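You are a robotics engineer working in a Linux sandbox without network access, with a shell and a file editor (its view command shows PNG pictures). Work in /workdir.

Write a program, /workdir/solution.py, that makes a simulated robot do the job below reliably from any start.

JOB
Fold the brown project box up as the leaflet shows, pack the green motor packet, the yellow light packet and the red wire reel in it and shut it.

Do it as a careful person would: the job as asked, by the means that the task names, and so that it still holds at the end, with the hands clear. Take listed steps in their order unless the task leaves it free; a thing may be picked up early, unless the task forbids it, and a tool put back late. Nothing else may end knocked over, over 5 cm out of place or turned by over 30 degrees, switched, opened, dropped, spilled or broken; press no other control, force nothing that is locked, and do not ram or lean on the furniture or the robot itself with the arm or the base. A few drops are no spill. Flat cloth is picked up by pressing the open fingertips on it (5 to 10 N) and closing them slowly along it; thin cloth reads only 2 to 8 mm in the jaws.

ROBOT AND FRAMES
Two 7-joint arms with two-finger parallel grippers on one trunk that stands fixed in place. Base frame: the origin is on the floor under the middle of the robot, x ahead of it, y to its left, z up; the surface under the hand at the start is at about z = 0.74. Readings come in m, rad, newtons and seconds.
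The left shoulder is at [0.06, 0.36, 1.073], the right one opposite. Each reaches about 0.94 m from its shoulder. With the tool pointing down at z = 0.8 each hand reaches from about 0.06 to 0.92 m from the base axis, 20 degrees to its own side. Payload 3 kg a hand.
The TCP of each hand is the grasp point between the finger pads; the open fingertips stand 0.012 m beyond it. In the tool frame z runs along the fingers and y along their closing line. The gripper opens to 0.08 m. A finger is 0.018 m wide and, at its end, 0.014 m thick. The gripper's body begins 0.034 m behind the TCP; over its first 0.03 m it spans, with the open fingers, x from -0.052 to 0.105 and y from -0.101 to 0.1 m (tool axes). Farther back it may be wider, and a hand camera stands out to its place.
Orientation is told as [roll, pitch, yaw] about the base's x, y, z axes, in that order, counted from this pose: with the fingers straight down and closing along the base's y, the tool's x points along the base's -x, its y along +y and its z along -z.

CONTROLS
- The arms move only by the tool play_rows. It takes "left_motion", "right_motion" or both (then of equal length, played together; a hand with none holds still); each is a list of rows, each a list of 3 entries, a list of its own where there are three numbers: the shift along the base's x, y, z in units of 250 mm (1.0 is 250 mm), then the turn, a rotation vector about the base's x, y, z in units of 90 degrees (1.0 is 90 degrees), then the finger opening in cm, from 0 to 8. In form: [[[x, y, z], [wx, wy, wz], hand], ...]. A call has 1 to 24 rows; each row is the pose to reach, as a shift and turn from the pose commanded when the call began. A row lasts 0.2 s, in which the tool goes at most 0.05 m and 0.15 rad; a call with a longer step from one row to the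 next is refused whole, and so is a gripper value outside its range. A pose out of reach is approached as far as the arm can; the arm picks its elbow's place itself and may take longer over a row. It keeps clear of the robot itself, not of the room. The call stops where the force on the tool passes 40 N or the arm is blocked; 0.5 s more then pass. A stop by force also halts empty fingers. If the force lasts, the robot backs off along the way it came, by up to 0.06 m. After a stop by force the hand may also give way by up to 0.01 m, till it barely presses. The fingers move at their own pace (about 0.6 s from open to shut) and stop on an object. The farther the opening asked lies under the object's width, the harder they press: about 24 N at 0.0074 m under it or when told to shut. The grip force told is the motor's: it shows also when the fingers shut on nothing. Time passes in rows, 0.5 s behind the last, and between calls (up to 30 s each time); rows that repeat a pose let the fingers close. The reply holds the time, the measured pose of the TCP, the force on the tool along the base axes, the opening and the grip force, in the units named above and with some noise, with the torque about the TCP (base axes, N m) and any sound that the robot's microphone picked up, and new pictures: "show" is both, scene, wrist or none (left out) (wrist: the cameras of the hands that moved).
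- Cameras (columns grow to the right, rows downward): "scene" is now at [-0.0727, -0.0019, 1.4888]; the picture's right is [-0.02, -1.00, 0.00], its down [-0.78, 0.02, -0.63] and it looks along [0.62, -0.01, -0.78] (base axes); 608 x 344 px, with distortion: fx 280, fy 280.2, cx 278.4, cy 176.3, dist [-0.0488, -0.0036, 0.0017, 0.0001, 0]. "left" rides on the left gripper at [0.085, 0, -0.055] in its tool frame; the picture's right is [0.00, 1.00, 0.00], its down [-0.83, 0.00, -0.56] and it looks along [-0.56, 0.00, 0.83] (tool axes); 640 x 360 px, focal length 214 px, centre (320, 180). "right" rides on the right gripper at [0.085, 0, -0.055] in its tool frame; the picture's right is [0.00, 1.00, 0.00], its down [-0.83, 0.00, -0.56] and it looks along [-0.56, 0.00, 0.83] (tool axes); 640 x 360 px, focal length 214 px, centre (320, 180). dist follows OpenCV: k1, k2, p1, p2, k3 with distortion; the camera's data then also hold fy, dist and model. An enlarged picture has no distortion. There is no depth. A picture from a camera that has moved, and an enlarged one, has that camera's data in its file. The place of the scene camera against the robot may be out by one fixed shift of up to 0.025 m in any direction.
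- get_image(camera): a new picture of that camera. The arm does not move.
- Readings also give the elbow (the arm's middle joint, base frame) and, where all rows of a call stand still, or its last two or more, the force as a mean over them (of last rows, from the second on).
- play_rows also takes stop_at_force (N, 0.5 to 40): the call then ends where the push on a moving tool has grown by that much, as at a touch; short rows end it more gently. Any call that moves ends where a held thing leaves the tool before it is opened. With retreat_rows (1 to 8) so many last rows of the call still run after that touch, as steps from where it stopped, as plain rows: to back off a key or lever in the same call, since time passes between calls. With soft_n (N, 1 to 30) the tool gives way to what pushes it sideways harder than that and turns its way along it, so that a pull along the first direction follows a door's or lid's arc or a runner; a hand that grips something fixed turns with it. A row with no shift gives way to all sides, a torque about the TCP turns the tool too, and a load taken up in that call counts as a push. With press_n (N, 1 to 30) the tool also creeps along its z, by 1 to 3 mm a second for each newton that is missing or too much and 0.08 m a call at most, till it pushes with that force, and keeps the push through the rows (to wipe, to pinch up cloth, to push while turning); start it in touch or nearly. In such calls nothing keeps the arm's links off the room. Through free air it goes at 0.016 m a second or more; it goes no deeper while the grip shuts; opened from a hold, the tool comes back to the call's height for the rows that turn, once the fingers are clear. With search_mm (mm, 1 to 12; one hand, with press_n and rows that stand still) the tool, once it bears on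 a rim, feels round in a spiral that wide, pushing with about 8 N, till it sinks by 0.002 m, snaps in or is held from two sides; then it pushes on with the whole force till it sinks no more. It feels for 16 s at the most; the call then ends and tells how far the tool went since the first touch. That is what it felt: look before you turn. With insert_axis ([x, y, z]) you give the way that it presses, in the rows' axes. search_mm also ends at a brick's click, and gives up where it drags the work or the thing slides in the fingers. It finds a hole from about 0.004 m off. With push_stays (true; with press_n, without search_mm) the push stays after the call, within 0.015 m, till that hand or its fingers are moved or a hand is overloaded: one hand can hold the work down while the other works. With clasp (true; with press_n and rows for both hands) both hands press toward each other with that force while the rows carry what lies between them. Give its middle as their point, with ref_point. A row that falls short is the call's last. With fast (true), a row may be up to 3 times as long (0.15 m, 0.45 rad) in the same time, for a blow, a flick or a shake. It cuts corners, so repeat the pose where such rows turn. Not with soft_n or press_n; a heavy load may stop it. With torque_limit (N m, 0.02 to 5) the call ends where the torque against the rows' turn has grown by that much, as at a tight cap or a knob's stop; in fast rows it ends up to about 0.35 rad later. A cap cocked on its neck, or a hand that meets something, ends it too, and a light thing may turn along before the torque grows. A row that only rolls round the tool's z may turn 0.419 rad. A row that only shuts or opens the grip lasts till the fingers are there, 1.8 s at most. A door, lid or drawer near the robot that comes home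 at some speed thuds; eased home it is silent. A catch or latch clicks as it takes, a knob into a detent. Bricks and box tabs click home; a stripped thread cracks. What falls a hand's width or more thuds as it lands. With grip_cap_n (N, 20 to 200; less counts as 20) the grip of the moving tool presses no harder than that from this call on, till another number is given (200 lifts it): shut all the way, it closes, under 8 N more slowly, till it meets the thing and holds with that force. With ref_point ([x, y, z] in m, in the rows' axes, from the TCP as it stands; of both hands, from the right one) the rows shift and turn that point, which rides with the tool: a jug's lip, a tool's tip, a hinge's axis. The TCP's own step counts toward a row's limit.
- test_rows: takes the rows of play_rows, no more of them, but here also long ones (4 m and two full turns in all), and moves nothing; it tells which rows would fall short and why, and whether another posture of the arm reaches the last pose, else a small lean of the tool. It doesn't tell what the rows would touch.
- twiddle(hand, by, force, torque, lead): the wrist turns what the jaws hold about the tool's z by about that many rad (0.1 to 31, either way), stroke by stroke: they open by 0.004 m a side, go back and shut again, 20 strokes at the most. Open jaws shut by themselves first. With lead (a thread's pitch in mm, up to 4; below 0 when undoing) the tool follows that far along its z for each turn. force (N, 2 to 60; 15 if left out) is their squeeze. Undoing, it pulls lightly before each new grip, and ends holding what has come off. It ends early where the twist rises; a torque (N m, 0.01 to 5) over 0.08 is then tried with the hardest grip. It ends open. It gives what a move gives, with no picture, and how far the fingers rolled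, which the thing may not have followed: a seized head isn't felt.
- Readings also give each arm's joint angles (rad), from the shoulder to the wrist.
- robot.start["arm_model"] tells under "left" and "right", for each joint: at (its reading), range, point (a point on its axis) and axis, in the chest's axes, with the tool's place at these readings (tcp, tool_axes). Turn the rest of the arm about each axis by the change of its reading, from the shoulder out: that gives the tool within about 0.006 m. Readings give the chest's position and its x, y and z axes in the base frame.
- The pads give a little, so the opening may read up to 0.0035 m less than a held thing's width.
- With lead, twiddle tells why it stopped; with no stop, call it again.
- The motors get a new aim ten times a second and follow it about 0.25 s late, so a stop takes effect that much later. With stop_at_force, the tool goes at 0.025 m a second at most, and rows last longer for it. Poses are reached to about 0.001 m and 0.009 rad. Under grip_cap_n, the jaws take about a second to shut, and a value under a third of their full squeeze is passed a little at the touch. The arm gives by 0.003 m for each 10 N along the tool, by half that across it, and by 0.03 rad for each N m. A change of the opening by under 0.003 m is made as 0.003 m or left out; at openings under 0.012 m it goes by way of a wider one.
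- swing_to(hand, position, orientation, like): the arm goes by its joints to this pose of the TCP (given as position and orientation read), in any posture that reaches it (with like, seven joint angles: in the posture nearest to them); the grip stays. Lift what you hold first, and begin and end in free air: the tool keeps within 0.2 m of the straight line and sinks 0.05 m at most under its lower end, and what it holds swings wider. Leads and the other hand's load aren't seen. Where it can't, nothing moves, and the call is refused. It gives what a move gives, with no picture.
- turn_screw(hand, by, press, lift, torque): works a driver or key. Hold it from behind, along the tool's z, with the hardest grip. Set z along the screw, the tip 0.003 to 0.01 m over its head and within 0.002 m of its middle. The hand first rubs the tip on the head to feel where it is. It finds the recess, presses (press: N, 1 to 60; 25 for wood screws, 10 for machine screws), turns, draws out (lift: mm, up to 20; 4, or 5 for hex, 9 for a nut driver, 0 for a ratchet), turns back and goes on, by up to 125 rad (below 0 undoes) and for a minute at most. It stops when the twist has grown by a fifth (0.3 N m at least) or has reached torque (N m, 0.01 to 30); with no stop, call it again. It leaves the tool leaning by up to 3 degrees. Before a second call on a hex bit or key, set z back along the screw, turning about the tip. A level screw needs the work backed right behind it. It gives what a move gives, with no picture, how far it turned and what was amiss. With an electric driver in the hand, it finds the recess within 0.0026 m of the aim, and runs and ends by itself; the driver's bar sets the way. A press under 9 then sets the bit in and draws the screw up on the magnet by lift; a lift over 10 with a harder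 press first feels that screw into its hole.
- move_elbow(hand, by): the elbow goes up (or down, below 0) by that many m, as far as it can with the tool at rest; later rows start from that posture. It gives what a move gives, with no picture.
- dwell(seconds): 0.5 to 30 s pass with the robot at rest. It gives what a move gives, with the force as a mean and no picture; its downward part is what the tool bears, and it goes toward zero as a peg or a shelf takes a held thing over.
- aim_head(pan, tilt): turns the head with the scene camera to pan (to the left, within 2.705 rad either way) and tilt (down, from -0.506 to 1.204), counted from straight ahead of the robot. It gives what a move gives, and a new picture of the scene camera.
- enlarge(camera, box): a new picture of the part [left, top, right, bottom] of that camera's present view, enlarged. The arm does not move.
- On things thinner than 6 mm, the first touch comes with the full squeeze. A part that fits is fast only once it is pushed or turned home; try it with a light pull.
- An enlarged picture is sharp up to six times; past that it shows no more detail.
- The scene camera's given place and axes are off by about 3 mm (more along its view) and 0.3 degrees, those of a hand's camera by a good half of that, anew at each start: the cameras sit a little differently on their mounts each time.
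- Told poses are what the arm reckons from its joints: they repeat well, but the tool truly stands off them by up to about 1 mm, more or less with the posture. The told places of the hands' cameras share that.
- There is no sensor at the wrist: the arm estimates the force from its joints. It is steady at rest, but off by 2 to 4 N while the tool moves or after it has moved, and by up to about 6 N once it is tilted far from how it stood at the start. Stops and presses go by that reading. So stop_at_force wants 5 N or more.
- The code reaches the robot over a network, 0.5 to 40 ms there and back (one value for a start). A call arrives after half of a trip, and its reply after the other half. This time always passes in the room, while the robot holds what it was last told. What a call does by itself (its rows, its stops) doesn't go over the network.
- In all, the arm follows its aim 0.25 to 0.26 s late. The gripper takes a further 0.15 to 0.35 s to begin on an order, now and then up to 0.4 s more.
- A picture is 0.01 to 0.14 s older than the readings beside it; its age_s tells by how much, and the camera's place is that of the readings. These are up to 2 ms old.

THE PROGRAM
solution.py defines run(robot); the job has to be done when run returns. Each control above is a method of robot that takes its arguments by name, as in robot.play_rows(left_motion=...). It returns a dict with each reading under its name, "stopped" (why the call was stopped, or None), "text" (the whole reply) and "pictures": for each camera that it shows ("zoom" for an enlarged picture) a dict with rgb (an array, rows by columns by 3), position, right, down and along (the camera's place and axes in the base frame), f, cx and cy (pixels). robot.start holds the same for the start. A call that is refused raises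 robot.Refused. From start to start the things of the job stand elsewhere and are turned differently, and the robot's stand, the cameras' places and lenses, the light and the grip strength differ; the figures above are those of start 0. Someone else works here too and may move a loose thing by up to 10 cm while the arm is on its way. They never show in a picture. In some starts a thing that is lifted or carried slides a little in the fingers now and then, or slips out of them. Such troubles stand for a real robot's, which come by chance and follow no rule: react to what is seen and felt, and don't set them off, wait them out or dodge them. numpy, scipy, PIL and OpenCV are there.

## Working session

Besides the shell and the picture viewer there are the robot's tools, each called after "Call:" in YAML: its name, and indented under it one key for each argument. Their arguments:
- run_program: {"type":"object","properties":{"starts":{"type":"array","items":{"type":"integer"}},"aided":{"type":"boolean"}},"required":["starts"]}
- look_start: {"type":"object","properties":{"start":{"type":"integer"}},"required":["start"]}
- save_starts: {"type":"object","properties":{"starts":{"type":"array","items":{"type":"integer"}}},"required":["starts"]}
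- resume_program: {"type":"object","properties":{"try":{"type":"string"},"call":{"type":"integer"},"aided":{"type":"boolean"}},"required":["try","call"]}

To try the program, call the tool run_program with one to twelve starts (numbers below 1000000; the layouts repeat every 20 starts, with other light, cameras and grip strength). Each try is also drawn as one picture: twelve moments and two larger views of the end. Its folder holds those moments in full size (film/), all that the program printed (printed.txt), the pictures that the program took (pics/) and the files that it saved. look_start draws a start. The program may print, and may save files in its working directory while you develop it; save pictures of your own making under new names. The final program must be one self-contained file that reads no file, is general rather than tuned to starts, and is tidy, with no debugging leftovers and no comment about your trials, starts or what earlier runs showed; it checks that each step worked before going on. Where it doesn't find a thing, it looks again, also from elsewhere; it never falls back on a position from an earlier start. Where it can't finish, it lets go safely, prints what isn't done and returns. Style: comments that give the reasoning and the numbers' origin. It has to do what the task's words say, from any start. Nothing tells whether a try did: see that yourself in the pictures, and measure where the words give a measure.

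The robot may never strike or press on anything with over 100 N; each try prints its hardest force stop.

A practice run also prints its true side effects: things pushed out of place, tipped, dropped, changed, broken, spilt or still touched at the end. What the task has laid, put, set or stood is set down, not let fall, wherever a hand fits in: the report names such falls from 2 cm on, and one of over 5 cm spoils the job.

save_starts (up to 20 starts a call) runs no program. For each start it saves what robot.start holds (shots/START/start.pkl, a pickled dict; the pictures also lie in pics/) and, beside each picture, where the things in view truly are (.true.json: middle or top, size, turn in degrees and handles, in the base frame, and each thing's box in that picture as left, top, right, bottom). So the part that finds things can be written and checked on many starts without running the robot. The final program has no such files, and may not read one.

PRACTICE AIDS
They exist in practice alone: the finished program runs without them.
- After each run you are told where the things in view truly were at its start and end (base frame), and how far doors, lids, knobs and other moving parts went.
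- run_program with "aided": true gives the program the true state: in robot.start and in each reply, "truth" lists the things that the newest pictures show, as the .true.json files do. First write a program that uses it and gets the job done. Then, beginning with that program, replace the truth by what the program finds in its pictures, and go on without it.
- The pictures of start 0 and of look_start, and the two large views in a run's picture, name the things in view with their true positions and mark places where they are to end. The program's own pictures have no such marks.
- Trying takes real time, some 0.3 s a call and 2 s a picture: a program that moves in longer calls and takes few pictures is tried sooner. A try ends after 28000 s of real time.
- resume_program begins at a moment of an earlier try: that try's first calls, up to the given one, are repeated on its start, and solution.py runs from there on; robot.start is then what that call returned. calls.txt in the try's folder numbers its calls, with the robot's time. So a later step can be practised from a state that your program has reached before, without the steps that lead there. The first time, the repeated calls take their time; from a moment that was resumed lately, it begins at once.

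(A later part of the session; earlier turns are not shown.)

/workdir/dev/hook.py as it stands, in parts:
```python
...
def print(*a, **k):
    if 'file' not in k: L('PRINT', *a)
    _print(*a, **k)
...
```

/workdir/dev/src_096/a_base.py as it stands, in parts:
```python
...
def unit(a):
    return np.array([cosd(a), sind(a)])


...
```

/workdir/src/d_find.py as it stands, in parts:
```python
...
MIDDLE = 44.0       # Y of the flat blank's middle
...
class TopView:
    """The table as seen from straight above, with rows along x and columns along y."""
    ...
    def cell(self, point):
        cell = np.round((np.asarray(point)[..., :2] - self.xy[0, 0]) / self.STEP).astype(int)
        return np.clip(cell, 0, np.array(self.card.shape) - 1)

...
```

```bash
cd /workdir && W=200 dev/lg 107 2103 "raise the back wall" "pack the red" | cut -c1-200; W=200 dev/lg 107 2016 "turn the blank" "fold the far side"
```

```text
#234 t425 == raise the back wall 
#236 t432 edge felt 0.0 l 1,250,0 o0 F-1,11,3 r 2,-47,51 o80 F-1,0,26
#237 t433 STOP row 2 (right hand): passed its limit at 40 N (the readings are from after the l 0,251,1 o0 F-1,0,1 r 2,-44,51 o80 F1,1,5
#237 t433 ! raise the back wall: row 2 (right hand): passed its limit at 40 N the measured one.
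#252 t453 look box 522,-68 y1.4 e[ 1.3 -0.4] 0.4 sh0.93 mis0 Li=-1/0 BW=0/-0 | nBE91 fBE91
#254 t458 look box 522,-68 y1.4 e[ 1.4 -0.4] 0.4 sh0.86 mis60  | 
#256 t461 look box 522,-68 y1.4 e[ 1.5 -0.3] 0.4 sh0.84 mis68  | 
#258 t468 edge felt 0.0 l 0,250,1 o0 F-1,9,3 r 2,-49,51 o80 F-3,-1,23
#272 t501 look box 523,-69 y1.2 e[1.2 0.1] 0.2 sh0.81 mis55 Li=19/16 BW=46/48 | BW48 Li16 nBE91 fBE91
#272 t501 == fold the near wing 
#293 t563 look box 523,-67 y1.2 e[ 1.4 -0.1] 0.2 sh0.83 mis66 Li=16/16 BW=48/47 nW=98/97 | BW47 Li16 nBE91 nW97 fBE91
#293 t563 == fold the far wing 
#296 t568 look box 523,-66 y1.1 e[ 1.7 -0.3] 0.1 sh0.84 mis37  | 
#298 t571 look box 523,-66 y0.8 e[ 2.3 -0.2] -0.2 sh0.84 mis75  | 
#310 t616 look box 525,-65 y1.3 e[ 3.7 -2.6] -0.7 TILT3 sh0.68 mis65 Li=20/16 BW=48/48 fW=45/57 | BW48 Li16 nBE91 nW97 fBE91 fW57
#310 t616 PRINT Not yet able to fold the far wing.
#313 t628 STOP row 21 (left hand): the held thing left the tool; the commanded pose is now the measured one l 76,70,115 o11 F-2,-1,0 r 5,-51,51 o80 F-1,1,4
#318 t648 look box 521,-64 y1.7 e[ 2.3 -0.7] -0.3 TILT1 sh0.82 mis56 Li=18/16 BW=48/48 fW=90/92 | BW48 Li16 nBE91 nW97 fBE91 fW92
#318 t648 PRINT Not yet able to fold the far wing.
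#321 t652 look box 520,-63 y1.9 e[1.2 0.2] -0.1 sh0.84 mis371  | 
#323 t655 look box 520,-63 y1.9 e[ 1.3 -0.9] -0.1 sh0.84 mis412  | 
#330 t685 look box 521,-63 y1.9 e[ 2.  -0.6] -0.1 sh0.82 mis94 Li=16/16 BW=48/48 fW=100/97 | BW48 Li16 nBE91 nW97 fBE91 fW97
#330 t685 == fold the flap 
#344 t725 look box 522,-62 y1.9 e[ 1.6 -0.5] -0.1 sh0.83 mis83 Li=14/16 BW=46/45 Fp=56/54 | BW45 Li16 Fp54 nBE91 nW97 fBE91 fW97
#344 t725 == pack the green motor packet 
#347 t730 look box 521,-63 y1.9 e[ 1.6 -0.4] -0.1 sh0.93 mis0  | 
#348 t730 find green f1196 516,-339 y45 h20 e[2.7 0.5] -0 z10 t0
#350 t733 find green f1168 516,-340 y45 h20 e[2.8 0.3] -0 z10 t0
#352 t736 find green f214 513,-339 y45 h20 e[0.5 0.7] 0 z10 t0
#359 t744 drift 0.0 hang 3.2
#361 t746 drift 0.0 hang 3.8
#363 t747 drift 0.0 hang 3.5
#365 t749 look box 521,-63 y1.9 e[ 1.6 -0.1] -0.1 sh0.91 mis81  | 
#371 t758 look box 521,-63 y1.9 e[1.7 0.1] -0.1 sh0.92 mis0  | 
#372 t758 find green f1193 560,-75 y93 h20 e[ 1.8 -0.3] 1 z13 t0
#372 t758 == pack the yellow light packet 
#374 t760 look box 521,-63 y1.9 e[ 1.6 -0.2] -0.1 sh0.93 mis0  | 
#375 t760 find yellow f1249 633,-268 y44 h18 e[0.8 0.3] 0 z9 t0
#377 t762 find yellow f1256 633,-268 y44 h18 e[0.7 0.3] -0 z9 t0
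#379 t765 find yellow f214 632,-268 y44 h18 e[-0.  -0.2] 0 z9 t0
#385 t773 MOVED yellow light packet [0.632, -0.269, 0.749] [0.577, -0.226, 0.749]
#385 t773 STOP row 8 (right hand): the held thing left the tool; the commanded pose is now the measured one l -53,465,230 o80 F0,-2,-1 r 22,-142,49 o0 F-1,2,1
#385 t773 ! pack the yellow light packet: the hand lost what it held.
#394 t780 look box 521,-63 y1.9 e[ 1.6 -0.2] -0.1 sh0.94 mis0  | 
#396 t783 look box 521,-63 y1.9 e[ 1.6 -0.2] -0.1 sh0.92 mis1  | 
#397 t783 find yellow f1194 579,-225 y62 h18 e[1.9 0.8] -1 z9 t0
#399 t785 find yellow f1216 579,-225 y62 h18 e[1.8 0.8] -1 z9 t0
#401 t787 find yellow f214 578,-225 y63 h18 e[0.8 0.6] 0 z9 t0
#408 t795 drift 0.0 hang 4.1
#410 t796 drift 0.0 hang 4.6
#412 t798 drift 0.0 hang 4.7
#414 t799 look box 521,-63 y1.9 e[ 1.5 -0. ] -0.1 sh0.86 mis427  | 
#420 t808 look box 521,-63 y1.9 e[ 1.6 -0.1] -0.1 sh0.94 mis3  | 
#421 t808 find yellow f1144 487,-78 y92 h18 e[ 3.1 -0.1] -0 z12 t0
#421 t808 == pack the red wire reel 
#67 t82 == turn the blank 
#68 t82 look box 427,-52 y-80.8 e[-0.6 -1.2] 0.2 sh0.99 mis0  | 
#70 t86 look box 427,-52 y-80.8 e[-0.4 -1.3] 0.2 sh0.64 mis386  | 
#71 t87 STOP row 6 (right hand): passed its limit at 40 N (the readings are from after the l -150,24,3 o0 F0,0,0 r 149,22,2 o0 F2,0,1
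#71 t87 ! turn the blank: row 6 (right hand): passed its limit at 40 N the measured one.
#80 t97 look box 427,-46 y-81.2 e[ 0.2 -1. ] -0.2 sh1.00 mis0  | 
#81 t97 look box 427,-46 y-81.2 e[ 0.2 -1.1] -0.2 sh1.00 mis0  | 
#83 t101 look box 427,-47 y-81.3 e[ 0.4 -1. ] -0.3 sh0.66 mis497  | 
#86 t109 MOVED brown project box [0.446, -0.047, 0.744] [0.488, -0.084, 0.744]
#101 t135 look box 489,-84 y0.7 e[ 0.6 -0.8] -0.3 sh0.99 mis126  | 
#101 t135 == bring the things round to the right 
#103 t138 find green f1077 460,231 y135 h20 e[-0.4 -0.6] 0 z10 t0
#105 t140 find green f1077 460,231 y135 h20 e[-0.5 -0.7] 0 z10 t0
#107 t142 find green f214 460,231 y135 h20 e[ 0.2 -0.7] -0 z10 t0
#112 t150 MOVED green motor packet [0.46, 0.232, 0.75] [0.463, 0.194, 0.75]
#112 t150 STOP row 6 (left hand): the held thing left the tool; the commanded pose is now the measured one l -17,206,46 o0 F-1,2,0 r -44,-316,230 o80 F1,0,2
#112 t150 ! bring the things round to the right: the hand lost what it held.
#121 t158 look box 489,-84 y0.6 e[ 0.6 -0.9] -0.4 sh0.99 mis124  | 
#123 t160 find green f1099 463,193 y131 h20 e[-0.3 -0.9] 0 z10 t0
#125 t162 find green f1090 463,193 y131 h20 e[-0.3 -0.9] 0 z10 t0
#127 t165 find green f214 464,193 y131 h20 e[ 0.7 -0.8] -0 z10 t0
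#143 t191 find green f1149 491,-188 y91 h20 e[0.1 0.3] -0 z13 t0
#145 t194 find green f214 491,-188 y91 h20 e[-0.5  0.4] 0 z13 t0
#151 t205 STOP row 9 (right hand): changed by as much as was asked  l -29,483,230 o80 F0,-1,0 r 80,-219,4 o37 F0,-1,1
#161 t219 find yellow f1138 555,224 y135 h18 e[-1.5 -1.2] -0 z9 t0
#163 t221 find yellow f1138 554,224 y135 h18 e[-1.5 -1.3] -0 z9 t0
#165 t224 find yellow f214 556,224 y135 h18 e[ 0.1 -1.2] -0 z9 t0
#175 t243 find yellow f1149 491,-189 y89 h18 e[ 0.6 -0.7] -2 z12 t0
#177 t245 find yellow f214 491,-188 y91 h18 e[ 1. -0.] 0 z12 t0
#193 t270 find red f1146 481,-320 y19 h20 e[1.4 1.1] -36 z10 t0
#194 t270 find green f1199 572,-300 y44 h20 e[1.2 0.8] 0 z10 t0
#195 t270 find yellow f1181 544,-388 y45 h18 e[0.2 0.7] -0 z9 t0
#196 t270 find red f1139 481,-320 y19 h20 e[1.2 0.8] -36 z10 t0
#204 t280 look box 489,-84 y0.7 e[ 0.8 -1. ] -0.3 sh0.98 mis133  | 
#204 t280 work 488,-84 edge 236.0 box 489,-84 y0.7 e[ 0.8 -1. ] -0.3
#204 t280 == fold the far side 
```

View /workdir/runs/107_start2119/film.png

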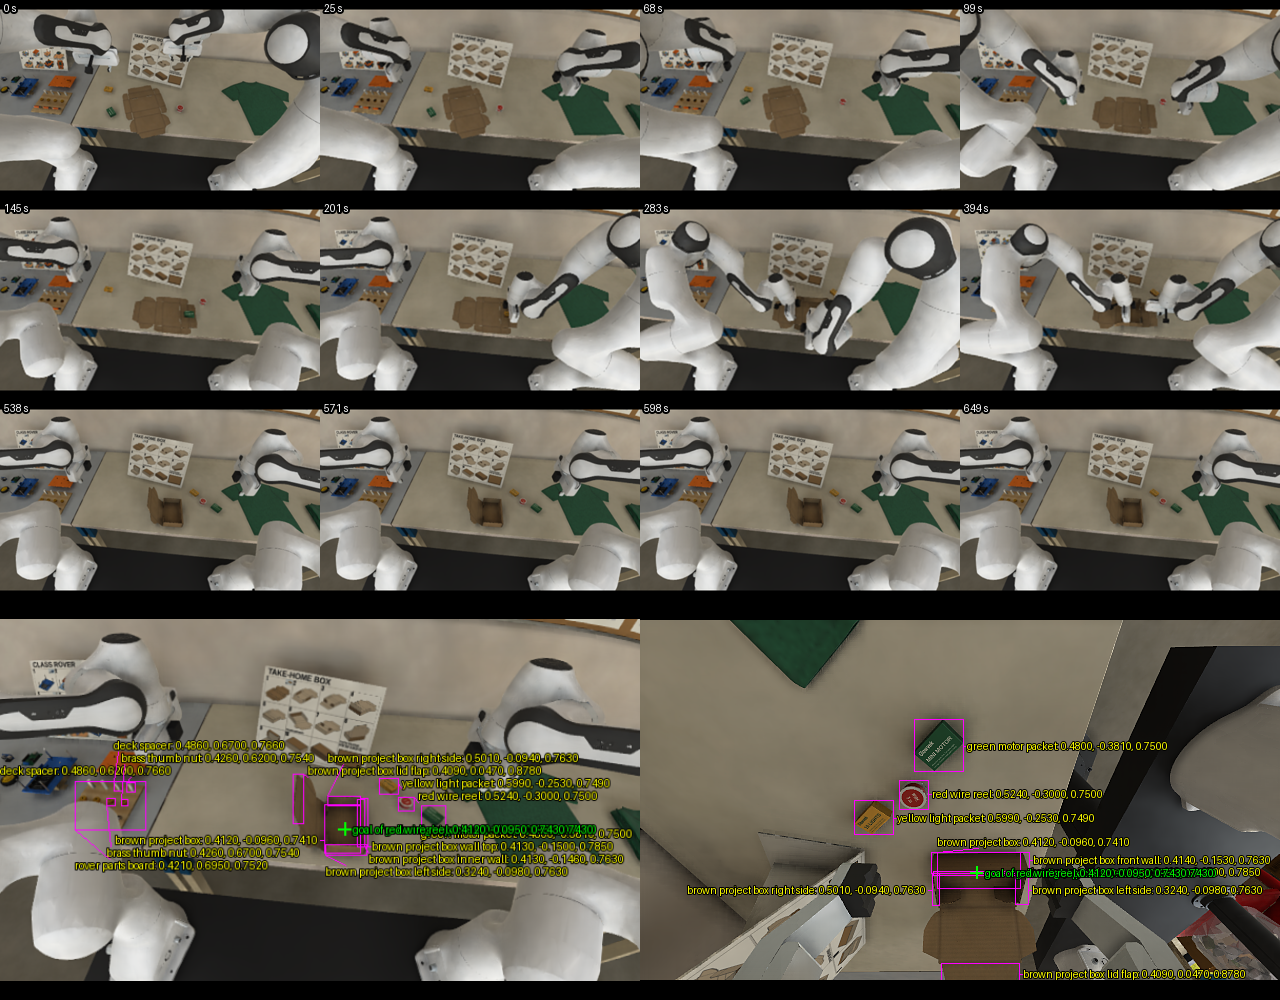

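```bash
cd /workdir && grep -H 'work ' runs/*/log.txt | awk '{print $1,$4,$5,$6}' | sed 's/runs.//; s/.log.txt:#[0-9]*//' | sort -u | awk '{split($1,a,"start"); print a[2]%20, $0}' | sort -n | awk '{printf "%s%s", ($1!=p?"\n"$1": ":""), substr($2,1,3)"("$3") "; p=$1}'; echo; ls dev; cat dev/park_check.py
```

```text
061(512,-32) 073(532,-40) 076(532,-40) 077(532,-40) 093(524,-52) 107(524,-52) 
1: 076(532,-40) 077(532,-40) 080(524,-52) 093(524,-52) 107(524,-52) 
2: 076(480,-44) 087(480,-92) 093(468,-116) 107(480,-92) 
3: 077(500,-60) 087(516,-60) 093(520,-60) 107(520,-60) 
4: 077(584,-40) 080(556,28) 093(556,28) 107(552,8) 
5: 062(456,-32) 073(460,-40) 076(460,-40) 077(460,-40) 080(468,-112) 093(464,-104) 107(460,-120) 
6: 077(496,-36) 080(484,-88) 093(488,-84) 
7: 062(480,-32) 073(500,-40) 076(500,-40) 093(516,-56) 097(516,-52) 107(516,-52) 
8: 084(524,-52) 
9: 062(536,-32) 084(524,-52) 087(524,-52) 
10: 073(444,-56) 080(452,-120) 093(448,-108) 107(452,-124) 
11: 084(496,-84) 087(496,-84) 093(500,-96) 107(500,-68) 
12: 084(468,-104) 087(468,-104) 
13: 084(524,-52) 
14: 062(532,-32) 084(524,-52) 107(524,-52) 
15: 073(472,-84) 076(468,-68) 093(472,-116) 
16: 087(488,-92) 097(488,-84) 107(488,-84) 
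17: 087(524,-52) 
18: 062(484,-80) 065(500,-92) 073(500,-60) 087(524,-60) 
19: 061(416,48) 062(436,48) 065(436,-140) 080(408,-104) 093(408,-112) 107(412,-96) 
build
c1.py
c10.py
c11.py
c2.py
c3.py
c4.py
c5.py
c6.py
c7.py
c8.py
c9.py
core.py
dry.py
dry2.py
dry3.py
dry4.py
e1.py
e2.py
e3.py
e4.py
e5.py
e6.py
e7.py
e8.py
ed.py
h1.py
hook.py
jr.py
lg
lib0.py
lib1.py
lk.py
lz
m2
mk
mkstate.py
mont.py
park_check.py
q1.py
q2.py
q3.py
q4.py
q5.py
q6.py
q7.py
q8.py
q9.py
r1.py
r2.py
rect.py
s1.py
s2.py
s3.py
shut59.py
src_070
src_076
src_077
src_080
src_084
src_087
src_093
src_095
src_096
src_table_order
steps.py
t1.py
t2.py
t3.py
v0.py
v1.py
v2.py
v3.py
v4.py
v5.py
v6.py
v7.py
x1.py
x10.py
x2.py
x3.py
x4.py
x5.py
x6.py
x7.py
x8.py
x9.py
import glob, pickle, zlib, base64, re, sys
src = ''.join(open(f).read() for f in sorted(glob.glob('/workdir/src/?_*.py')))
exec(src)
best = {}
for f in sorted(glob.glob('/workdir/runs/0[89]*/state_*fold_the_far_side*')):
    best[int(re.search(r'start(\d+)', f)[1]) % 20] = f
for lay, f in sorted(best.items()):
    s = pickle.loads(zlib.decompress(base64.b64decode(open(f).read())))
    j = Job.__new__(Job); j.box = Frame(*s['box']); j.work = Frame(*s['work']); j.edge = s['edge']; j.room = s['room'].astype(float)
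    j.found = {i: Found(Frame(*s['found'][i.name][0]), s['found'][i.name][1]) for i in ITEMS}
    x, y = np.meshgrid(np.arange(120, 1100, 4.0), np.arange(-700, 700, 4.0), indexing='ij')
    j.top = TopView.__new__(TopView); j.top.xy = np.dstack([x, y]); j.top.card = x
    out = []
    for it in ITEMS:
        p0 = j.found[it].frame.c[:2]
        if not j.at_hand(p0):
            if j.nearer_hand(it) == 'left': j.found[it] = j.found[it]._replace(frame=Frame(*j.box.point(0, -105)[:2], 0))
            p = j.free_place(it, 'right', j.at_hand(j.top.xy, 10)); j.found[it] = j.found[it]._replace(frame=Frame(*p, 0)); m = '*'
        else: p, m = p0, ' '
        c = tuple(j.top.cell(p))
        out.append('%s(%d,%d)>(%d,%d) r%d room%d/%d %s' % (m, *p0, *p, np.linalg.norm(p - [60, -360]), j.room[c], j.room[c[0] + 20, c[1]], '' if j.at_hand(p) else 'BAD'))
    print(lay, 'w(%d,%d) e%d' % (*j.work.c[:2], j.edge), *out)
```

```bash
cd /workdir && grep -h 'PRINT\|SHORT\|TEXT\|FINAL' runs/093_start1019/log.txt runs/093_start*19/log.txt runs/080*19/log.txt | cut -c1-220 | sort -u | head -20; cat dev/dry4.py | head -80; sed -n 1,60p dev/jr.py
```

```text
#164 t304 PRINT While trying to lock the front wall: the tabs have not clicked home.
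#176 t327 PRINT While trying to lock the front wall: stopped in row 7 (right hand): the force on the tool passed its limit at 40 N (the readings are from after the stop); the commanded pose is now the measured one.
#195 t368 PRINT While trying to lock the front wall: the tabs have not clicked home.
#215 t412 PRINT While trying to lock the front wall: the tabs have not clicked home.
#234 t453 PRINT Not done: lock the front wall; fold the near back ear; fold the far back ear; bring the things round to the front; raise the back wall; fold the near wing; fold the far wing; fold the flap; pack the green
#234 t453 PRINT While trying to lock the front wall: the tabs have not clicked home.
#238 t461 FINAL box 410,-110 y-0.4 e[ -1.2 -46.8] -0.4 FW23 WT7 IW74 nS88 nFE90 nBE-16 fS88 fFE90 fBE-14 [('20,409,10', 0), ('156,408,9', 0), ('21,-269,10', 0)]
# dry4.py "x,y[,yaw];..." words [elbow z list]: range of j4, j6 and largest joint step per step
import sys,os; s3=open('/workdir/dev/dry3.py').read(); exec(s3[:s3.index("for at in sys.argv[1]")])
def play(s,ways,**k):
    rows=s.rows(ways); n=len(next(iter(rows.values())))
    for i in range(n):
        for h in rows:
            s.aim[h]=q=rows[h][i]; q0=St.q[h]; St.q[h],mg,j=mn(M[h],q0,ns['tcp'](q)/1e3,q.R); s.readings[h+'_joint angles']=St.q[h]; s.readings[h+'_elbow']=fk(M[h],St.q[h])[2][3]
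            St.rec[h].append(np.r_[np.degrees(St.q[h]),np.degrees(abs(St.q[h]-q0)).max(),mg,St.n,i])
            if h==os.environ.get('JV'): print(St.n,i,np.degrees(St.q[h]).round().astype(int),St.box.local(q.p).round(),round(mg))
    St.n+=1; return False
Arms.play=play
_call=call
def call2(s,control,hand,**k):
    if control=='move_elbow' and St.ez: k['by']=St.ez-s.readings['left_elbow'][2]
    if control=='move_elbow' and St.ez==0: return
    return _call(s,control,hand,**k)
Arms.call=call2
Bench.hold=lambda s,hand,x,y,lean,o=80,top=3: s.arms.travel(62,**{hand:s.box.pose(x,y,top,ns['ACROSS'][hand],o,ly=lean)})
for at in sys.argv[1].split(';'):
  for St.ez in eval(sys.argv[3]) if len(sys.argv)>3 else [None]:
    j=Job(R); j.box=j.work=St.box=Frame(*(list(map(float,at.split(',')))+[0])[:3]); j.arms.clicks=2; St.q={h:np.array(M[h]['at']) for h in M}; St.n=0; St.sw=''; St.rec={h:[] for h in SIDE}; j.stand_back(); j.step_aside(*SIDE); out=[]
    if 'wing' in sys.argv[2] or 'flap' in sys.argv[2]: j.angles.update({'back wall':48,'lid':16})
    for st in list(j.steps())[2:]:
        if not any(w in st[0] for w in sys.argv[2].split(',')): continue
        St.rec={h:[] for h in SIDE}; St.n=0; st[1](0)
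        for h in SIDE:
            a=np.array(St.rec[h])
            if len(a)>25: out.append('%s %s j4 %.0f..%.0f j6 %.0f..%.0f d%.0f m%.0f'%(''.join(w[0] for w in st[0].split() if w!='the'),h[0],a[:,3].min(),a[:,3].max(),a[:,5].min(),a[:,5].max(),a[:,7].max(),a[:,8].min()))
    print(at,St.ez,' | '.join(out),flush=True)
# jr.py RUN... : per step, range of j4/j5/j6 of each arm at the ends of calls
import sys,re,glob,numpy as np
for f in sys.argv[1:]:
    steps=[]
    for l in open(glob.glob('/workdir/runs/%s/log.txt'%f)[0]):
        if '==' in l: steps.append((''.join(w[0] for w in l.split('== ')[1].split(' l[')[0].split() if w!='the'),[]))
        m=re.search(r'l\[([-\d,]+)\] e[-\d,]+ r\[([-\d,]+)\]',l)
        if m and steps: steps[-1][1].append(eval(m[1]+','+m[2]))
    out=[]
    for n,a in steps:
        a=np.array(a)
        for h,k in(('l',0),('r',7)):
            if a[:,k+5].min()<12 or a[:,k+3].max()>160 or a[:,k+3].min()<60: out.append('%s %s j4 %d..%d j5 %d..%d j6 %d'%(n,h,a[:,k+3].min(),a[:,k+3].max(),a[:,k+4].min(),a[:,k+4].max(),a[:,k+5].min()))
    print(f,' | '.join(out))grep: runs/093_start1019/log.txt: No such file or directory
grep: runs/093_start*19/log.txt: No such file or directory
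```

```bash
cd /workdir && cat > /tmp/w.py <<'E'
import glob, pickle, zlib, base64, re, sys
from PIL import Image
exec(''.join(open(f).read() for f in sorted(glob.glob('/workdir/src/?_*.py'))))
f=sorted(glob.glob('/workdir/runs/107_start2119/state_*turn_the*'))[0]
s = pickle.loads(zlib.decompress(base64.b64decode(open(f).read())))
room=s['room'].astype(float)
x, y = np.meshgrid(np.arange(120, 1100, 4.0), np.arange(-700, 700, 4.0), indexing='ij')
top = TopView.__new__(TopView); top.xy = np.dstack([x, y]); top.card = x
lines = np.vstack([[0, MIDDLE] + 245 * unit(np.linspace(-40, 50, 12)).T] + [np.linspace((-60, y), (110, y), 12) for y in (-270, 330)])
ys=range(-200,81,20)
print('    ',' '.join('%4d'%y for y in ys))
for X in range(500,399,-10):
    print(X,' ', ' '.join('%4d'%room[tuple(top.cell(np.array([X,Y])+lines).T)].min() for Y in ys))
im=np.dstack([np.clip(128+room*3,0,255),(room>0)*200,(room>25)*200]).astype('u1')
for p in np.array([412,-96])+lines: im[tuple(top.cell(p))]=(255,0,0)
Image.fromarray(im[::-1,::-1]).resize((1050,735),0).save('/tmp/a.png')
E
python3 /tmp/w.py
```

```text
     -200 -180 -160 -140 -120 -100  -80  -60  -40  -20    0   20   40   60   80
500    -69  -80  -74  -83  -77  -82  -76  -72  -67  -62  -57  -53  -48  -43  -40
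490    -62  -72  -67  -75  -69  -70  -69  -64  -59  -53  -49  -44  -40  -35  -30
480    -54  -60  -59  -64  -63  -63  -57  -53  -48  -43  -37  -34  -28  -24  -20
470    -52  -52  -57  -56  -55  -52  -49  -45  -40  -34  -30  -25  -20  -16  -12
460    -44  -40  -48  -44  -48  -44  -37  -34  -28  -24  -20  -16   -8   -5    4
450    -36  -36  -40  -40  -36  -34  -30  -26  -20  -16  -12   -8    4    4   11
440    -25  -34  -28  -32  -29  -24  -20  -16   -8   -4    4    8   12   16   21
430    -23  -26  -25  -21  -21  -16  -12   -8   -4    5   12   16   20   24   29
420    -20  -16  -20  -14  -11   -4    4    8   12   16   21   26   30   36   40
410    -12   -8   -8   -4   -4    5   12   16   20   24   30   34   39   44   48
400      4    5    4    8   12   16   20   26   30   36   40   45   49   55   59
```

```bash
cd /workdir && ls -d runs/093*; grep -h 'PRINT\|SHORT\|TEXT\|FINAL' runs/093_start1039/log.txt | cut -c1-200; cat dev/dry3.py | head -60; timeout 500 python3 dev/dry4.py "412,-96;408,-112;404,-130;404,-150;440,20;460,80" "near side,near front,front wall,near back,near wing" 2>&1 | tail -12
```

```text
runs/093_start1020
runs/093_start1021
runs/093_start1022
runs/093_start1023
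runs/093_start1024
runs/093_start1025
runs/093_start1026
runs/093_start1027
runs/093_start1030
runs/093_start1031
runs/093_start1035
runs/093_start1039
#425 t801 FINAL box 411,-122 y4.6 e[-0.1  0.5] -0.4 WT95 IW84 BW87 Fp86 nBE89 nW96 fBE89 fW96 [('36,-11,13', 0), ('-37,-13,12', 0), ('1,33,13', 0)]
# dry3.py "x,y;x,y" [words]: least arm clearance / hand gap / joint margin per step, elbows at their top
import sys,glob; src=open('/workdir/dev/dry.py').read(); exec(src[:src.index("class Dry")])
import os
SW=float(os.environ.get('SWL',0)),float(os.environ.get('SWR',0))
def swivel(m,q,h):
    P=fk(m,q)[2]; u=P[5]-P[0]; u/=np.linalg.norm(u); e=P[3]-P[0]; side=np.cross([0,0,1],u); side/=np.linalg.norm(side); up=np.cross(u,side)
    return np.arctan2(e@side,e@up)*(1 if h=='left' else -1)
def ik2(m,q,p,R,h):
    want=np.radians(SW[h=='right'])
    for it in range(30):
        p1,R1,P,A=fk(m,q); s=swivel(m,q,h); e=np.r_[p-p1,Rot.from_matrix(R@R1.T).as_rotvec(),.2*(want-s)]
        if np.abs(e).max()<1e-3: break
        J=np.vstack([np.cross(A,p1-P).T,A.T,[.2*(swivel(m,q+1e-4*d,h)-s)/1e-4 if k<4 else 0 for k,d in enumerate(np.eye(7))]])
        dq=J.T@np.linalg.solve(J@J.T+1e-4*np.eye(7),e); q=q+dq*min(1,.4/np.abs(dq).max())
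    lo,hi=np.array(m['range']).T; g=np.minimum(q-lo,hi-q)[3:]
    return q,np.degrees(g.min())-99*(np.abs(e[:6]).max()>.004),int(g.argmin())+4
def mn(m,q,p,R,like=None):
    for it in range(60):
        p1,R1,P,A=fk(m,q); e=np.r_[p-p1,Rot.from_matrix(R@R1.T).as_rotvec()]
        if np.abs(e).max()<3e-4 and (like is None or it>30): break
        J=np.vstack([np.cross(A,p1-P).T,A.T]); Ji=J.T@np.linalg.inv(J@J.T+1e-4*np.eye(6)); dq=Ji@e
        lo,hi=np.array(m['range']).T; st=((q>=hi-1e-6)&(dq>0))|((q<=lo+1e-6)&(dq<0))
        if st.any(): J=J*~st; Ji=J.T@np.linalg.inv(J@J.T+1e-4*np.eye(6)); dq=Ji@e
        if like is not None and it<30: dq+=.3*(np.eye(7)-Ji@J)@(like-q)
        q=np.clip(q+dq*min(1,.15/np.abs(dq).max()),lo,hi)
    lo,hi=np.array(m['range']).T; g=np.minimum(q-lo,hi-q)
    return q,np.degrees(g.min())-99*(np.abs(e).max()>.004),int(g.argmin())+1
def call(s,control,hand,like=None,by=0,**k):
    if control=='move_elbow':
        q=St.q[hand]; m=M[hand]; goal=fk(m,q)[2][3][2]+by; a=s.aim[hand]
        for _ in range(200):
            p1,R1,P,A=fk(m,q); e=goal-P[3][2]
            if abs(e)<.002: break
            n=np.linalg.svd(np.vstack([np.cross(A,p1-P).T,A.T]))[2][-1]; d=fk(m,q+1e-3*n)[2][3][2]-P[3][2]
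            q=mn(m,q+.02*n*np.sign(d*e),ns['tcp'](a)/1e3,a.R)[0]
        St.q[hand]=s.readings[hand+'_joint angles']=q; s.readings[hand+'_elbow']=fk(m,q)[2][3]; return
    q=s.aim[hand]; q0=St.q[hand]; St.q[hand]=s.readings[hand+'_joint angles']=mn(M[hand],np.array(like),ns['tcp'](q)/1e3,q.R,np.array(like))[0]; s.readings[hand+'_elbow']=fk(M[hand],St.q[hand])[2][3]
    St.sw+='*%s%.0f'%(hand[0],max(np.linalg.norm(fk(M[hand],q0+t*(St.q[hand]-q0))[0]*1e3-ns['tcp'](q)) for t in(.25,.5,.75)))
ns={}; exec(''.join(open(f).read() for f in sorted(glob.glob('/workdir/src/?_*.py'))),ns); globals().update({k:ns[k] for k in('Frame','Bench','Job','Arms','Found','ITEMS','SIDE')})
S=pickle.load(open('/workdir/shots/0/start.pkl','rb')); M=S['arm_model']
class St: sw=''
def pts(q):
    T=lambda P:q.p+(np.c_[P[:,:2],-P[:,2]])@q.R.T
    return T(BODY),T(hand(q.o))
def play(s,ways,**k):
    rows=s.rows(ways); n=len(next(iter(rows.values())))
    for i in range(n):
        for h in rows: s.aim[h]=rows[h][i]
        for h in rows:
            q=s.aim[h]; St.q[h],mg,j=mn(M[h],St.q[h],ns['tcp'](q)/1e3,q.R); s.readings[h+'_joint angles']=St.q[h]; s.readings[h+'_elbow']=fk(M[h],St.q[h])[2][3]; St.lim=min(St.lim,(mg,h[0]+str(j)+'@%d.%d'%(St.n,i)))
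        if 'JV' in os.environ and (i%int(os.environ['JV'])==0 or i==n-1) and 'left' in rows: print(St.n,i,np.degrees(St.q['left']).round().astype(int),St.box.local(s.aim['left'].p).round(),s.aim['left'].R[:,2].round(2),round(mg))
        A,B=pts(s.aim['left']),pts(s.aim['right']); CA,CB=caps(M['left'],St.q['left'],'left'),caps(M['right'],St.q['right'],'left')
        ta,tb=cKDTree(np.vstack(A)),cKDTree(np.vstack(B))
        St.gap=min(St.gap,(ta.query(np.vstack(B),distance_upper_bound=60)[0].min(),St.n))
        St.arm=min(St.arm,(min((np.linalg.norm(CA[:,None,:3]-CB[None,:,:3],axis=2)-CA[:,3:]-CB[:,3]).min(),(tb.query(CA[:,:3])[0]-CA[:,3]).min(),(ta.query(CB[:,:3])[0]-CB[:,3]).min()),St.n))
        P=St.box.local(np.vstack(A+B)); St.ext=np.maximum(St.ext,[(P[:,0]-.25*P[:,2]).max(),P[P[:,2]<48,1].max(initial=0),-P[P[:,2]<48,1].min(initial=0)])
    St.n+=1; return False
Arms.play=play; Arms.wait=lambda s,t:0; Arms.sync=lambda s,h:0; Arms.call=call
_pose=Arms.pose
def pose(s,h):
412,-96 None fns r j4 150..167 j6 -22..34 d30 m7 | fnfe r j4 148..168 j6 15..34 d26 m6 | rfw r j4 151..161 j6 4..46 d16 m13 | lfw r j4 136..159 j6 2..49 d15 m15 | fnbe l j4 126..156 j6 -2..34 d10 m18 | fnw l j4 120..164 j6 27..81 d7 m10
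408,-112 None fns r j4 156..169 j6 -22..35 d30 m5 | fnfe r j4 150..169 j6 14..35 d31 m5 | rfw r j4 152..162 j6 4..47 d17 m12 | lfw r j4 138..160 j6 2..48 d15 m14 | fnbe l j4 124..155 j6 -2..35 d10 m19 | fnw l j4 120..162 j6 27..80 d7 m12
404,-130 None fns r j4 157..172 j6 -23..35 d27 m2 | fnfe r j4 152..171 j6 13..35 d36 m3 | rfw r j4 153..163 j6 4..47 d17 m11 | lfw r j4 140..161 j6 1..47 d15 m13 | fnbe l j4 121..154 j6 -2..36 d10 m20 | fnw l j4 120..160 j6 28..80 d7 m14
404,-150 None fns r j4 156..174 j6 -25..38 d32 m0 | fnfe r j4 153..172 j6 16..38 d29 m2 | rfw r j4 153..163 j6 7..48 d17 m11 | lfw r j4 142..161 j6 3..48 d14 m13 | fnbe l j4 118..152 j6 -0..38 d9 m22 | fnw l j4 120..157 j6 28..80 d8 m17
440,20 None fns r j4 132..155 j6 8..32 d9 m19 | fnfe r j4 133..155 j6 23..31 d10 m19 | rfw r j4 140..155 j6 -1..44 d11 m19 | lfw r j4 120..152 j6 5..54 d13 m22 | fnbe l j4 137..160 j6 3..29 d12 m14 | fnw l j4 154..174 j6 4..63 d23 m0
460,80 None fns r j4 121..148 j6 16..34 d7 m26 | fnfe r j4 122..148 j6 30..38 d7 m26 | rfw r j4 132..148 j6 1..44 d8 m26 | lfw r j4 108..146 j6 8..58 d10 m28 | fnbe l j4 141..159 j6 10..31 d14 m15 | fnw l j4 152..174 j6 -6..79 d47 m-99
```

```bash
cd /workdir && W=170 dev/lg 093 1039 "turn the blank" "fold the far wing" | grep -v find | tail -42; ls runs/065*/ | head; grep -h 'SHORT\|TEXT' runs/0[6-9]*/log.txt runs/1*/log.txt | grep -B0 'meet the robot' | sed 's/.*TEXT//' | cut -c1-40 | sort | uniq -c
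```

```text
#233 t427 STOP row 10 (left hand): changed by as much as was asked  l -58,-119,4 o34 F-1,1,1 r 23,-292,230 o80 F2,0,3
#233 t427     l -58,-119,4 o34 F-1,1,1 r 23,-292,230 o80 F2,0,3 WT86 nBE91 fBE91 l[22,63,49,94,-59,52,4] e322,189,1166 r[-115,53,111,150,-54,68,-56] e29,-605,1286
#234 t428     l -58,-119,4 o42 F0,1,0 r 23,-292,230 o80 F2,0,3 WT86 nBE91 fBE91 l[22,63,49,94,-59,52,5] e322,189,1166 r[-115,53,111,150,-54,68,-56] e29,-605,1286
#235 t430     l -58,-119,59 o42 F1,1,-1 r 23,-292,230 o80 F1,0,2 WT86 nBE91 fBE91 l[19,58,52,96,-55,55,3] e316,201,1199 r[-115,53,111,150,-54,68,-56] e29,-605,1286
#236 t433     l 35,333,100 o80 F1,1,-1 r 23,-292,230 o80 F1,-1,3 WT86 nBE91 fBE91 l[-71,28,82,153,-54,35,-32] e189,485,1346 r[-115,53,111,150,-54,68,-56] e30,-605,1286
#238 t435     l 35,333,100 o80 F0,1,-1 r 5,-246,101 o80 F1,-2,3 WT86 nBE91 fBE91 l[-71,28,82,153,-54,35,-32] e189,485,1346 r[-98,44,86,156,-70,48,-42] e109,-594,1296
#239 t435 look box 411,-109 y2.3 e[-0.8  0.7] -0.7 sh0.96 mis0  | 
#242 t435 work 408,-112 edge 284.0 box 411,-109 y2.3 e[-0.8  0.7] -0.7
#242 t435 == raise the back wall l[-71,28,82,153,-54,35,-32] e189,485,1346 r[-98,44,86,156,-70,48,-42] e109,-594,1296
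#243 t438     l 35,334,100 o80 F0,0,-2 r -1,-46,65 o80 F1,0,-1 WT86 nBE91 fBE91 l[-71,28,82,153,-54,35,-32] e188,485,1346 r[-71,64,64,151,-79,24,-32] e227,-620,1180
#244 t438 look box 411,-109 y2.4 e[-0.7  0.9] -0.6 sh0.86 mis29  | 
#245 t441     l 34,334,100 o80 F0,1,-1 r -1,-45,51 o80 F1,-1,27 nBE91 fBE91 l[-71,28,82,153,-54,35,-32] e189,485,1346 r[-69,65,61,150,-81,22,-31] e235,-617,1173
#246 t441 look box 411,-109 y2.3 e[-0.5  1. ] -0.7 sh0.84 mis42  | 
#247 t445     l 1,259,14 o0 F1,2,0 r -1,-45,51 o80 F-1,1,26 nBE91 fBE91 l[-16,27,36,148,-58,18,77] e267,368,1325 r[-69,65,61,150,-81,22,-31] e235,-617,1173
#248 t447     l 2,250,1 o0 F-1,13,2 r -1,-45,51 o80 F-1,0,26 nBE91 fBE91 l[-12,30,33,146,-61,18,80] e280,360,1314 r[-69,65,61,150,-81,22,-31] e235,-617,1173
#248 t447 edge felt 0.0 l 2,250,1 o0 F-1,13,2 r -1,-45,51 o80 F-1,0,26
#249 t450     l 1,222,91 o0 F0,4,-1 r -1,-44,51 o80 F-1,-2,25 Li22 Fp4 nBE91 fBE91 l[-41,20,65,154,-35,17,59] e215,394,1358 r[-69,64,61,150,-81,22,-31] e235,-617,1173
#250 t454     l 2,221,91 o0 F0,4,-1 r -1,-44,51 o80 F-1,-1,25 Li23 Fp4 nBE91 fBE91 l[-41,20,65,154,-35,16,59] e215,394,1358 r[-69,64,61,150,-81,22,-31] e235,-617,1173
#251 t456     l 2,264,11 o0 F0,1,-1 r -1,-44,51 o80 F-1,-1,26 Li6 nBE91 fBE91 l[-14,26,33,149,-58,17,76] e267,363,1325 r[-69,64,61,150,-81,22,-31] e235,-617,1173
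#252 t460     l -1,-1,139 o0 F0,2,0 r -1,-45,51 o80 F-1,-2,25 BW91 Li34 Fp3 nBE91 fBE91 l[-10,35,54,134,-35,3,70] e291,332,1302 r[-69,64,61,150,-81,23,-32] e235,-617,1174
#253 t467     l 0,-1,139 o0 F0,2,0 r -1,-45,51 o80 F-1,-2,25 BW91 Li34 Fp3 nBE91 fBE91 l[-10,35,54,134,-35,3,70] e291,332,1302 r[-69,64,61,150,-81,22,-31] e235,-617,1173
#254 t470     l 3,215,90 o0 F-1,0,-1 r -1,-44,51 o80 F-1,-2,26 BW91 Li16 nBE91 fBE91 l[-44,27,64,155,-42,9,59] e237,430,1338 r[-69,64,61,150,-81,22,-31] e235,-617,1173
#255 t474     l 36,333,100 o80 F1,1,-1 r -1,-44,50 o80 F0,-1,26 IW86 BW48 Li16 nBE91 fBE91 l[-72,36,82,152,-62,41,-26] e197,521,1322 r[-69,64,61,150,-81,22,-31] e235,-617
#256 t474 look box 412,-110 y2.4 e[-0.4  1.4] -0.6 sh0.82 mis44 Li=16/16 BW=48/48 | IW86 BW48 Li16 nBE91 fBE91
#256 t474 == fold the near wing l[-72,36,82,152,-62,41,-26] e197,521,1322 r[-69,64,61,150,-81,22,-31] e235,-617,1173
#257 t476     l 36,333,100 o80 F1,1,-1 r -1,-44,50 o80 F0,-1,26 IW86 BW48 Li16 nBE91 fBE91 l[-72,36,82,152,-62,41,-26] e197,521,1322 r[-69,64,61,150,-81,22,-31] e235,-617
#259 t480     l -139,203,125 o50 F0,2,-1 r -1,-44,50 o80 F0,-1,26 IW86 BW48 Li16 nBE91 fBE91 l[-55,56,95,160,-73,60,15] e277,524,1254 r[-69,64,61,150,-81,22,-31] e235,-61
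#260 t485     l -105,114,90 o3 F0,0,-1 r -1,-44,50 o80 F1,1,25 IW86 BW48 Li16 nBE91 fBE91 l[-35,48,77,154,-127,43,-28] e309,438,1270 r[-69,64,61,150,-81,22,-31] e235,-617
#261 t488     l -80,94,99 o3 F-2,1,0 r -1,-45,50 o80 F1,0,26 IW86 BW48 Li18 nBE91 nW102 fBE91 l[-32,62,80,138,-73,58,23] e346,441,1208 r[-69,65,61,150,-81,22,-32] e235,-6
#262 t493     l -80,94,99 o3 F-2,1,0 r -1,-45,50 o80 F1,1,26 IW86 BW48 Li18 nBE91 nW102 fBE91 l[-32,62,80,138,-73,58,23] e346,441,1208 r[-69,64,61,150,-81,22,-32] e235,-6
#263 t494     l -95,96,98 o3 F0,2,-1 r -1,-45,50 o80 F0,1,25 IW86 BW48 Li17 nBE91 nW60 fBE91 l[-31,56,81,145,-90,56,1] e334,427,1238 r[-69,64,61,150,-81,22,-32] e235,-617
#264 t496     l -103,101,142 o26 F-1,1,-3 r -1,-45,50 o80 F0,0,26 IW86 BW48 Li17 nBE91 nW57 fBE91 l[-36,55,90,147,-84,59,-2] e318,447,1253 r[-69,64,61,150,-81,22,-32] e23
#265 t501     l -98,68,117 o61 F1,2,-1 r -1,-45,50 o80 F0,0,25 IW86 BW48 Li21 nBE91 nW57 fBE91 l[-14,47,81,142,-96,72,-102] e312,341,1280 r[-69,64,61,150,-81,22,-32] e235
#266 t506     l -70,74,115 o10 F0,0,-1 r -1,-45,50 o80 F0,1,25 WT94 IW85 BW48 Li22 nBE91 nW162 fBE91 l[-18,50,81,142,-100,73,-50] e324,361,1265 r[-69,64,61,150,-81,22,-32
#267 t518     l -70,74,115 o10 F-1,0,-1 r -1,-45,50 o80 F0,1,25 WT94 IW85 BW48 Li22 nBE91 nW162 fBE91 l[-18,50,81,142,-100,73,-50] e324,361,1265 r[-69,64,61,150,-81,22,-3
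#268 t523     l -126,176,127 o50 F0,0,-2 r -1,-45,50 o80 F2,-2,24 WT94 IW85 BW48 Li22 nBE91 nW97 fBE90 l[-37,48,94,153,-75,72,-37] e294,434,1288 r[-69,64,61,150,-81,22,-3
#269 t525     l -139,201,126 o50 F0,0,-1 r -1,-45,50 o80 F0,-2,25 WT94 IW85 BW48 Li22 nBE91 nW97 fBE90 l[-55,53,95,160,-71,57,14] e269,516,1270 r[-69,64,61,150,-81,22,-32
#270 t527     l 35,332,100 o80 F-1,0,-1 r -1,-45,50 o80 F0,-2,24 WT94 IW85 BW48 Li16 nBE91 nW97 fBE90 l[-75,57,85,150,-76,59,-20] e209,599,1238 r[-69,64,61,150,-81,22,-32
#271 t530     l 214,499,240 o80 F-1,1,-1 r -1,-45,50 o80 F0,-4,25 WT94 IW85 BW48 Li16 nBE91 nW97 fBE90 l[-83,58,94,121,-61,78,-54] e175,614,1243 r[-69,65,61,150,-81,23,-3
#276 t537     l 35,333,100 o80 F0,2,-1 r -1,-45,50 o80 F1,-2,26 WT94 IW85 BW48 Li16 nBE91 nW97 fBE90 l[-65,13,79,156,-31,25,-48] e169,403,1378 r[-69,65,61,150,-81,23,-31]
#277 t537 look box 411,-109 y2.6 e[-0.5  1. ] -0.4 sh0.81 mis51 Li=15/16 BW=49/48 nW=97/97 | WT94 IW85 BW48 Li16 nBE91 nW97 fBE90
#277 t537 == fold the far wing l[-65,13,79,156,-31,25,-48] e169,403,1378 r[-69,65,61,150,-81,23,-31] e235,-618,1171
runs/065_start18/:
calls.txt
film
film.png
log.txt
look_065.pkl
look_067.pkl
look_083.pkl
look_085.pkl
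look_087.pkl
      9  left hand out of reach, approached as f
      8 --
```

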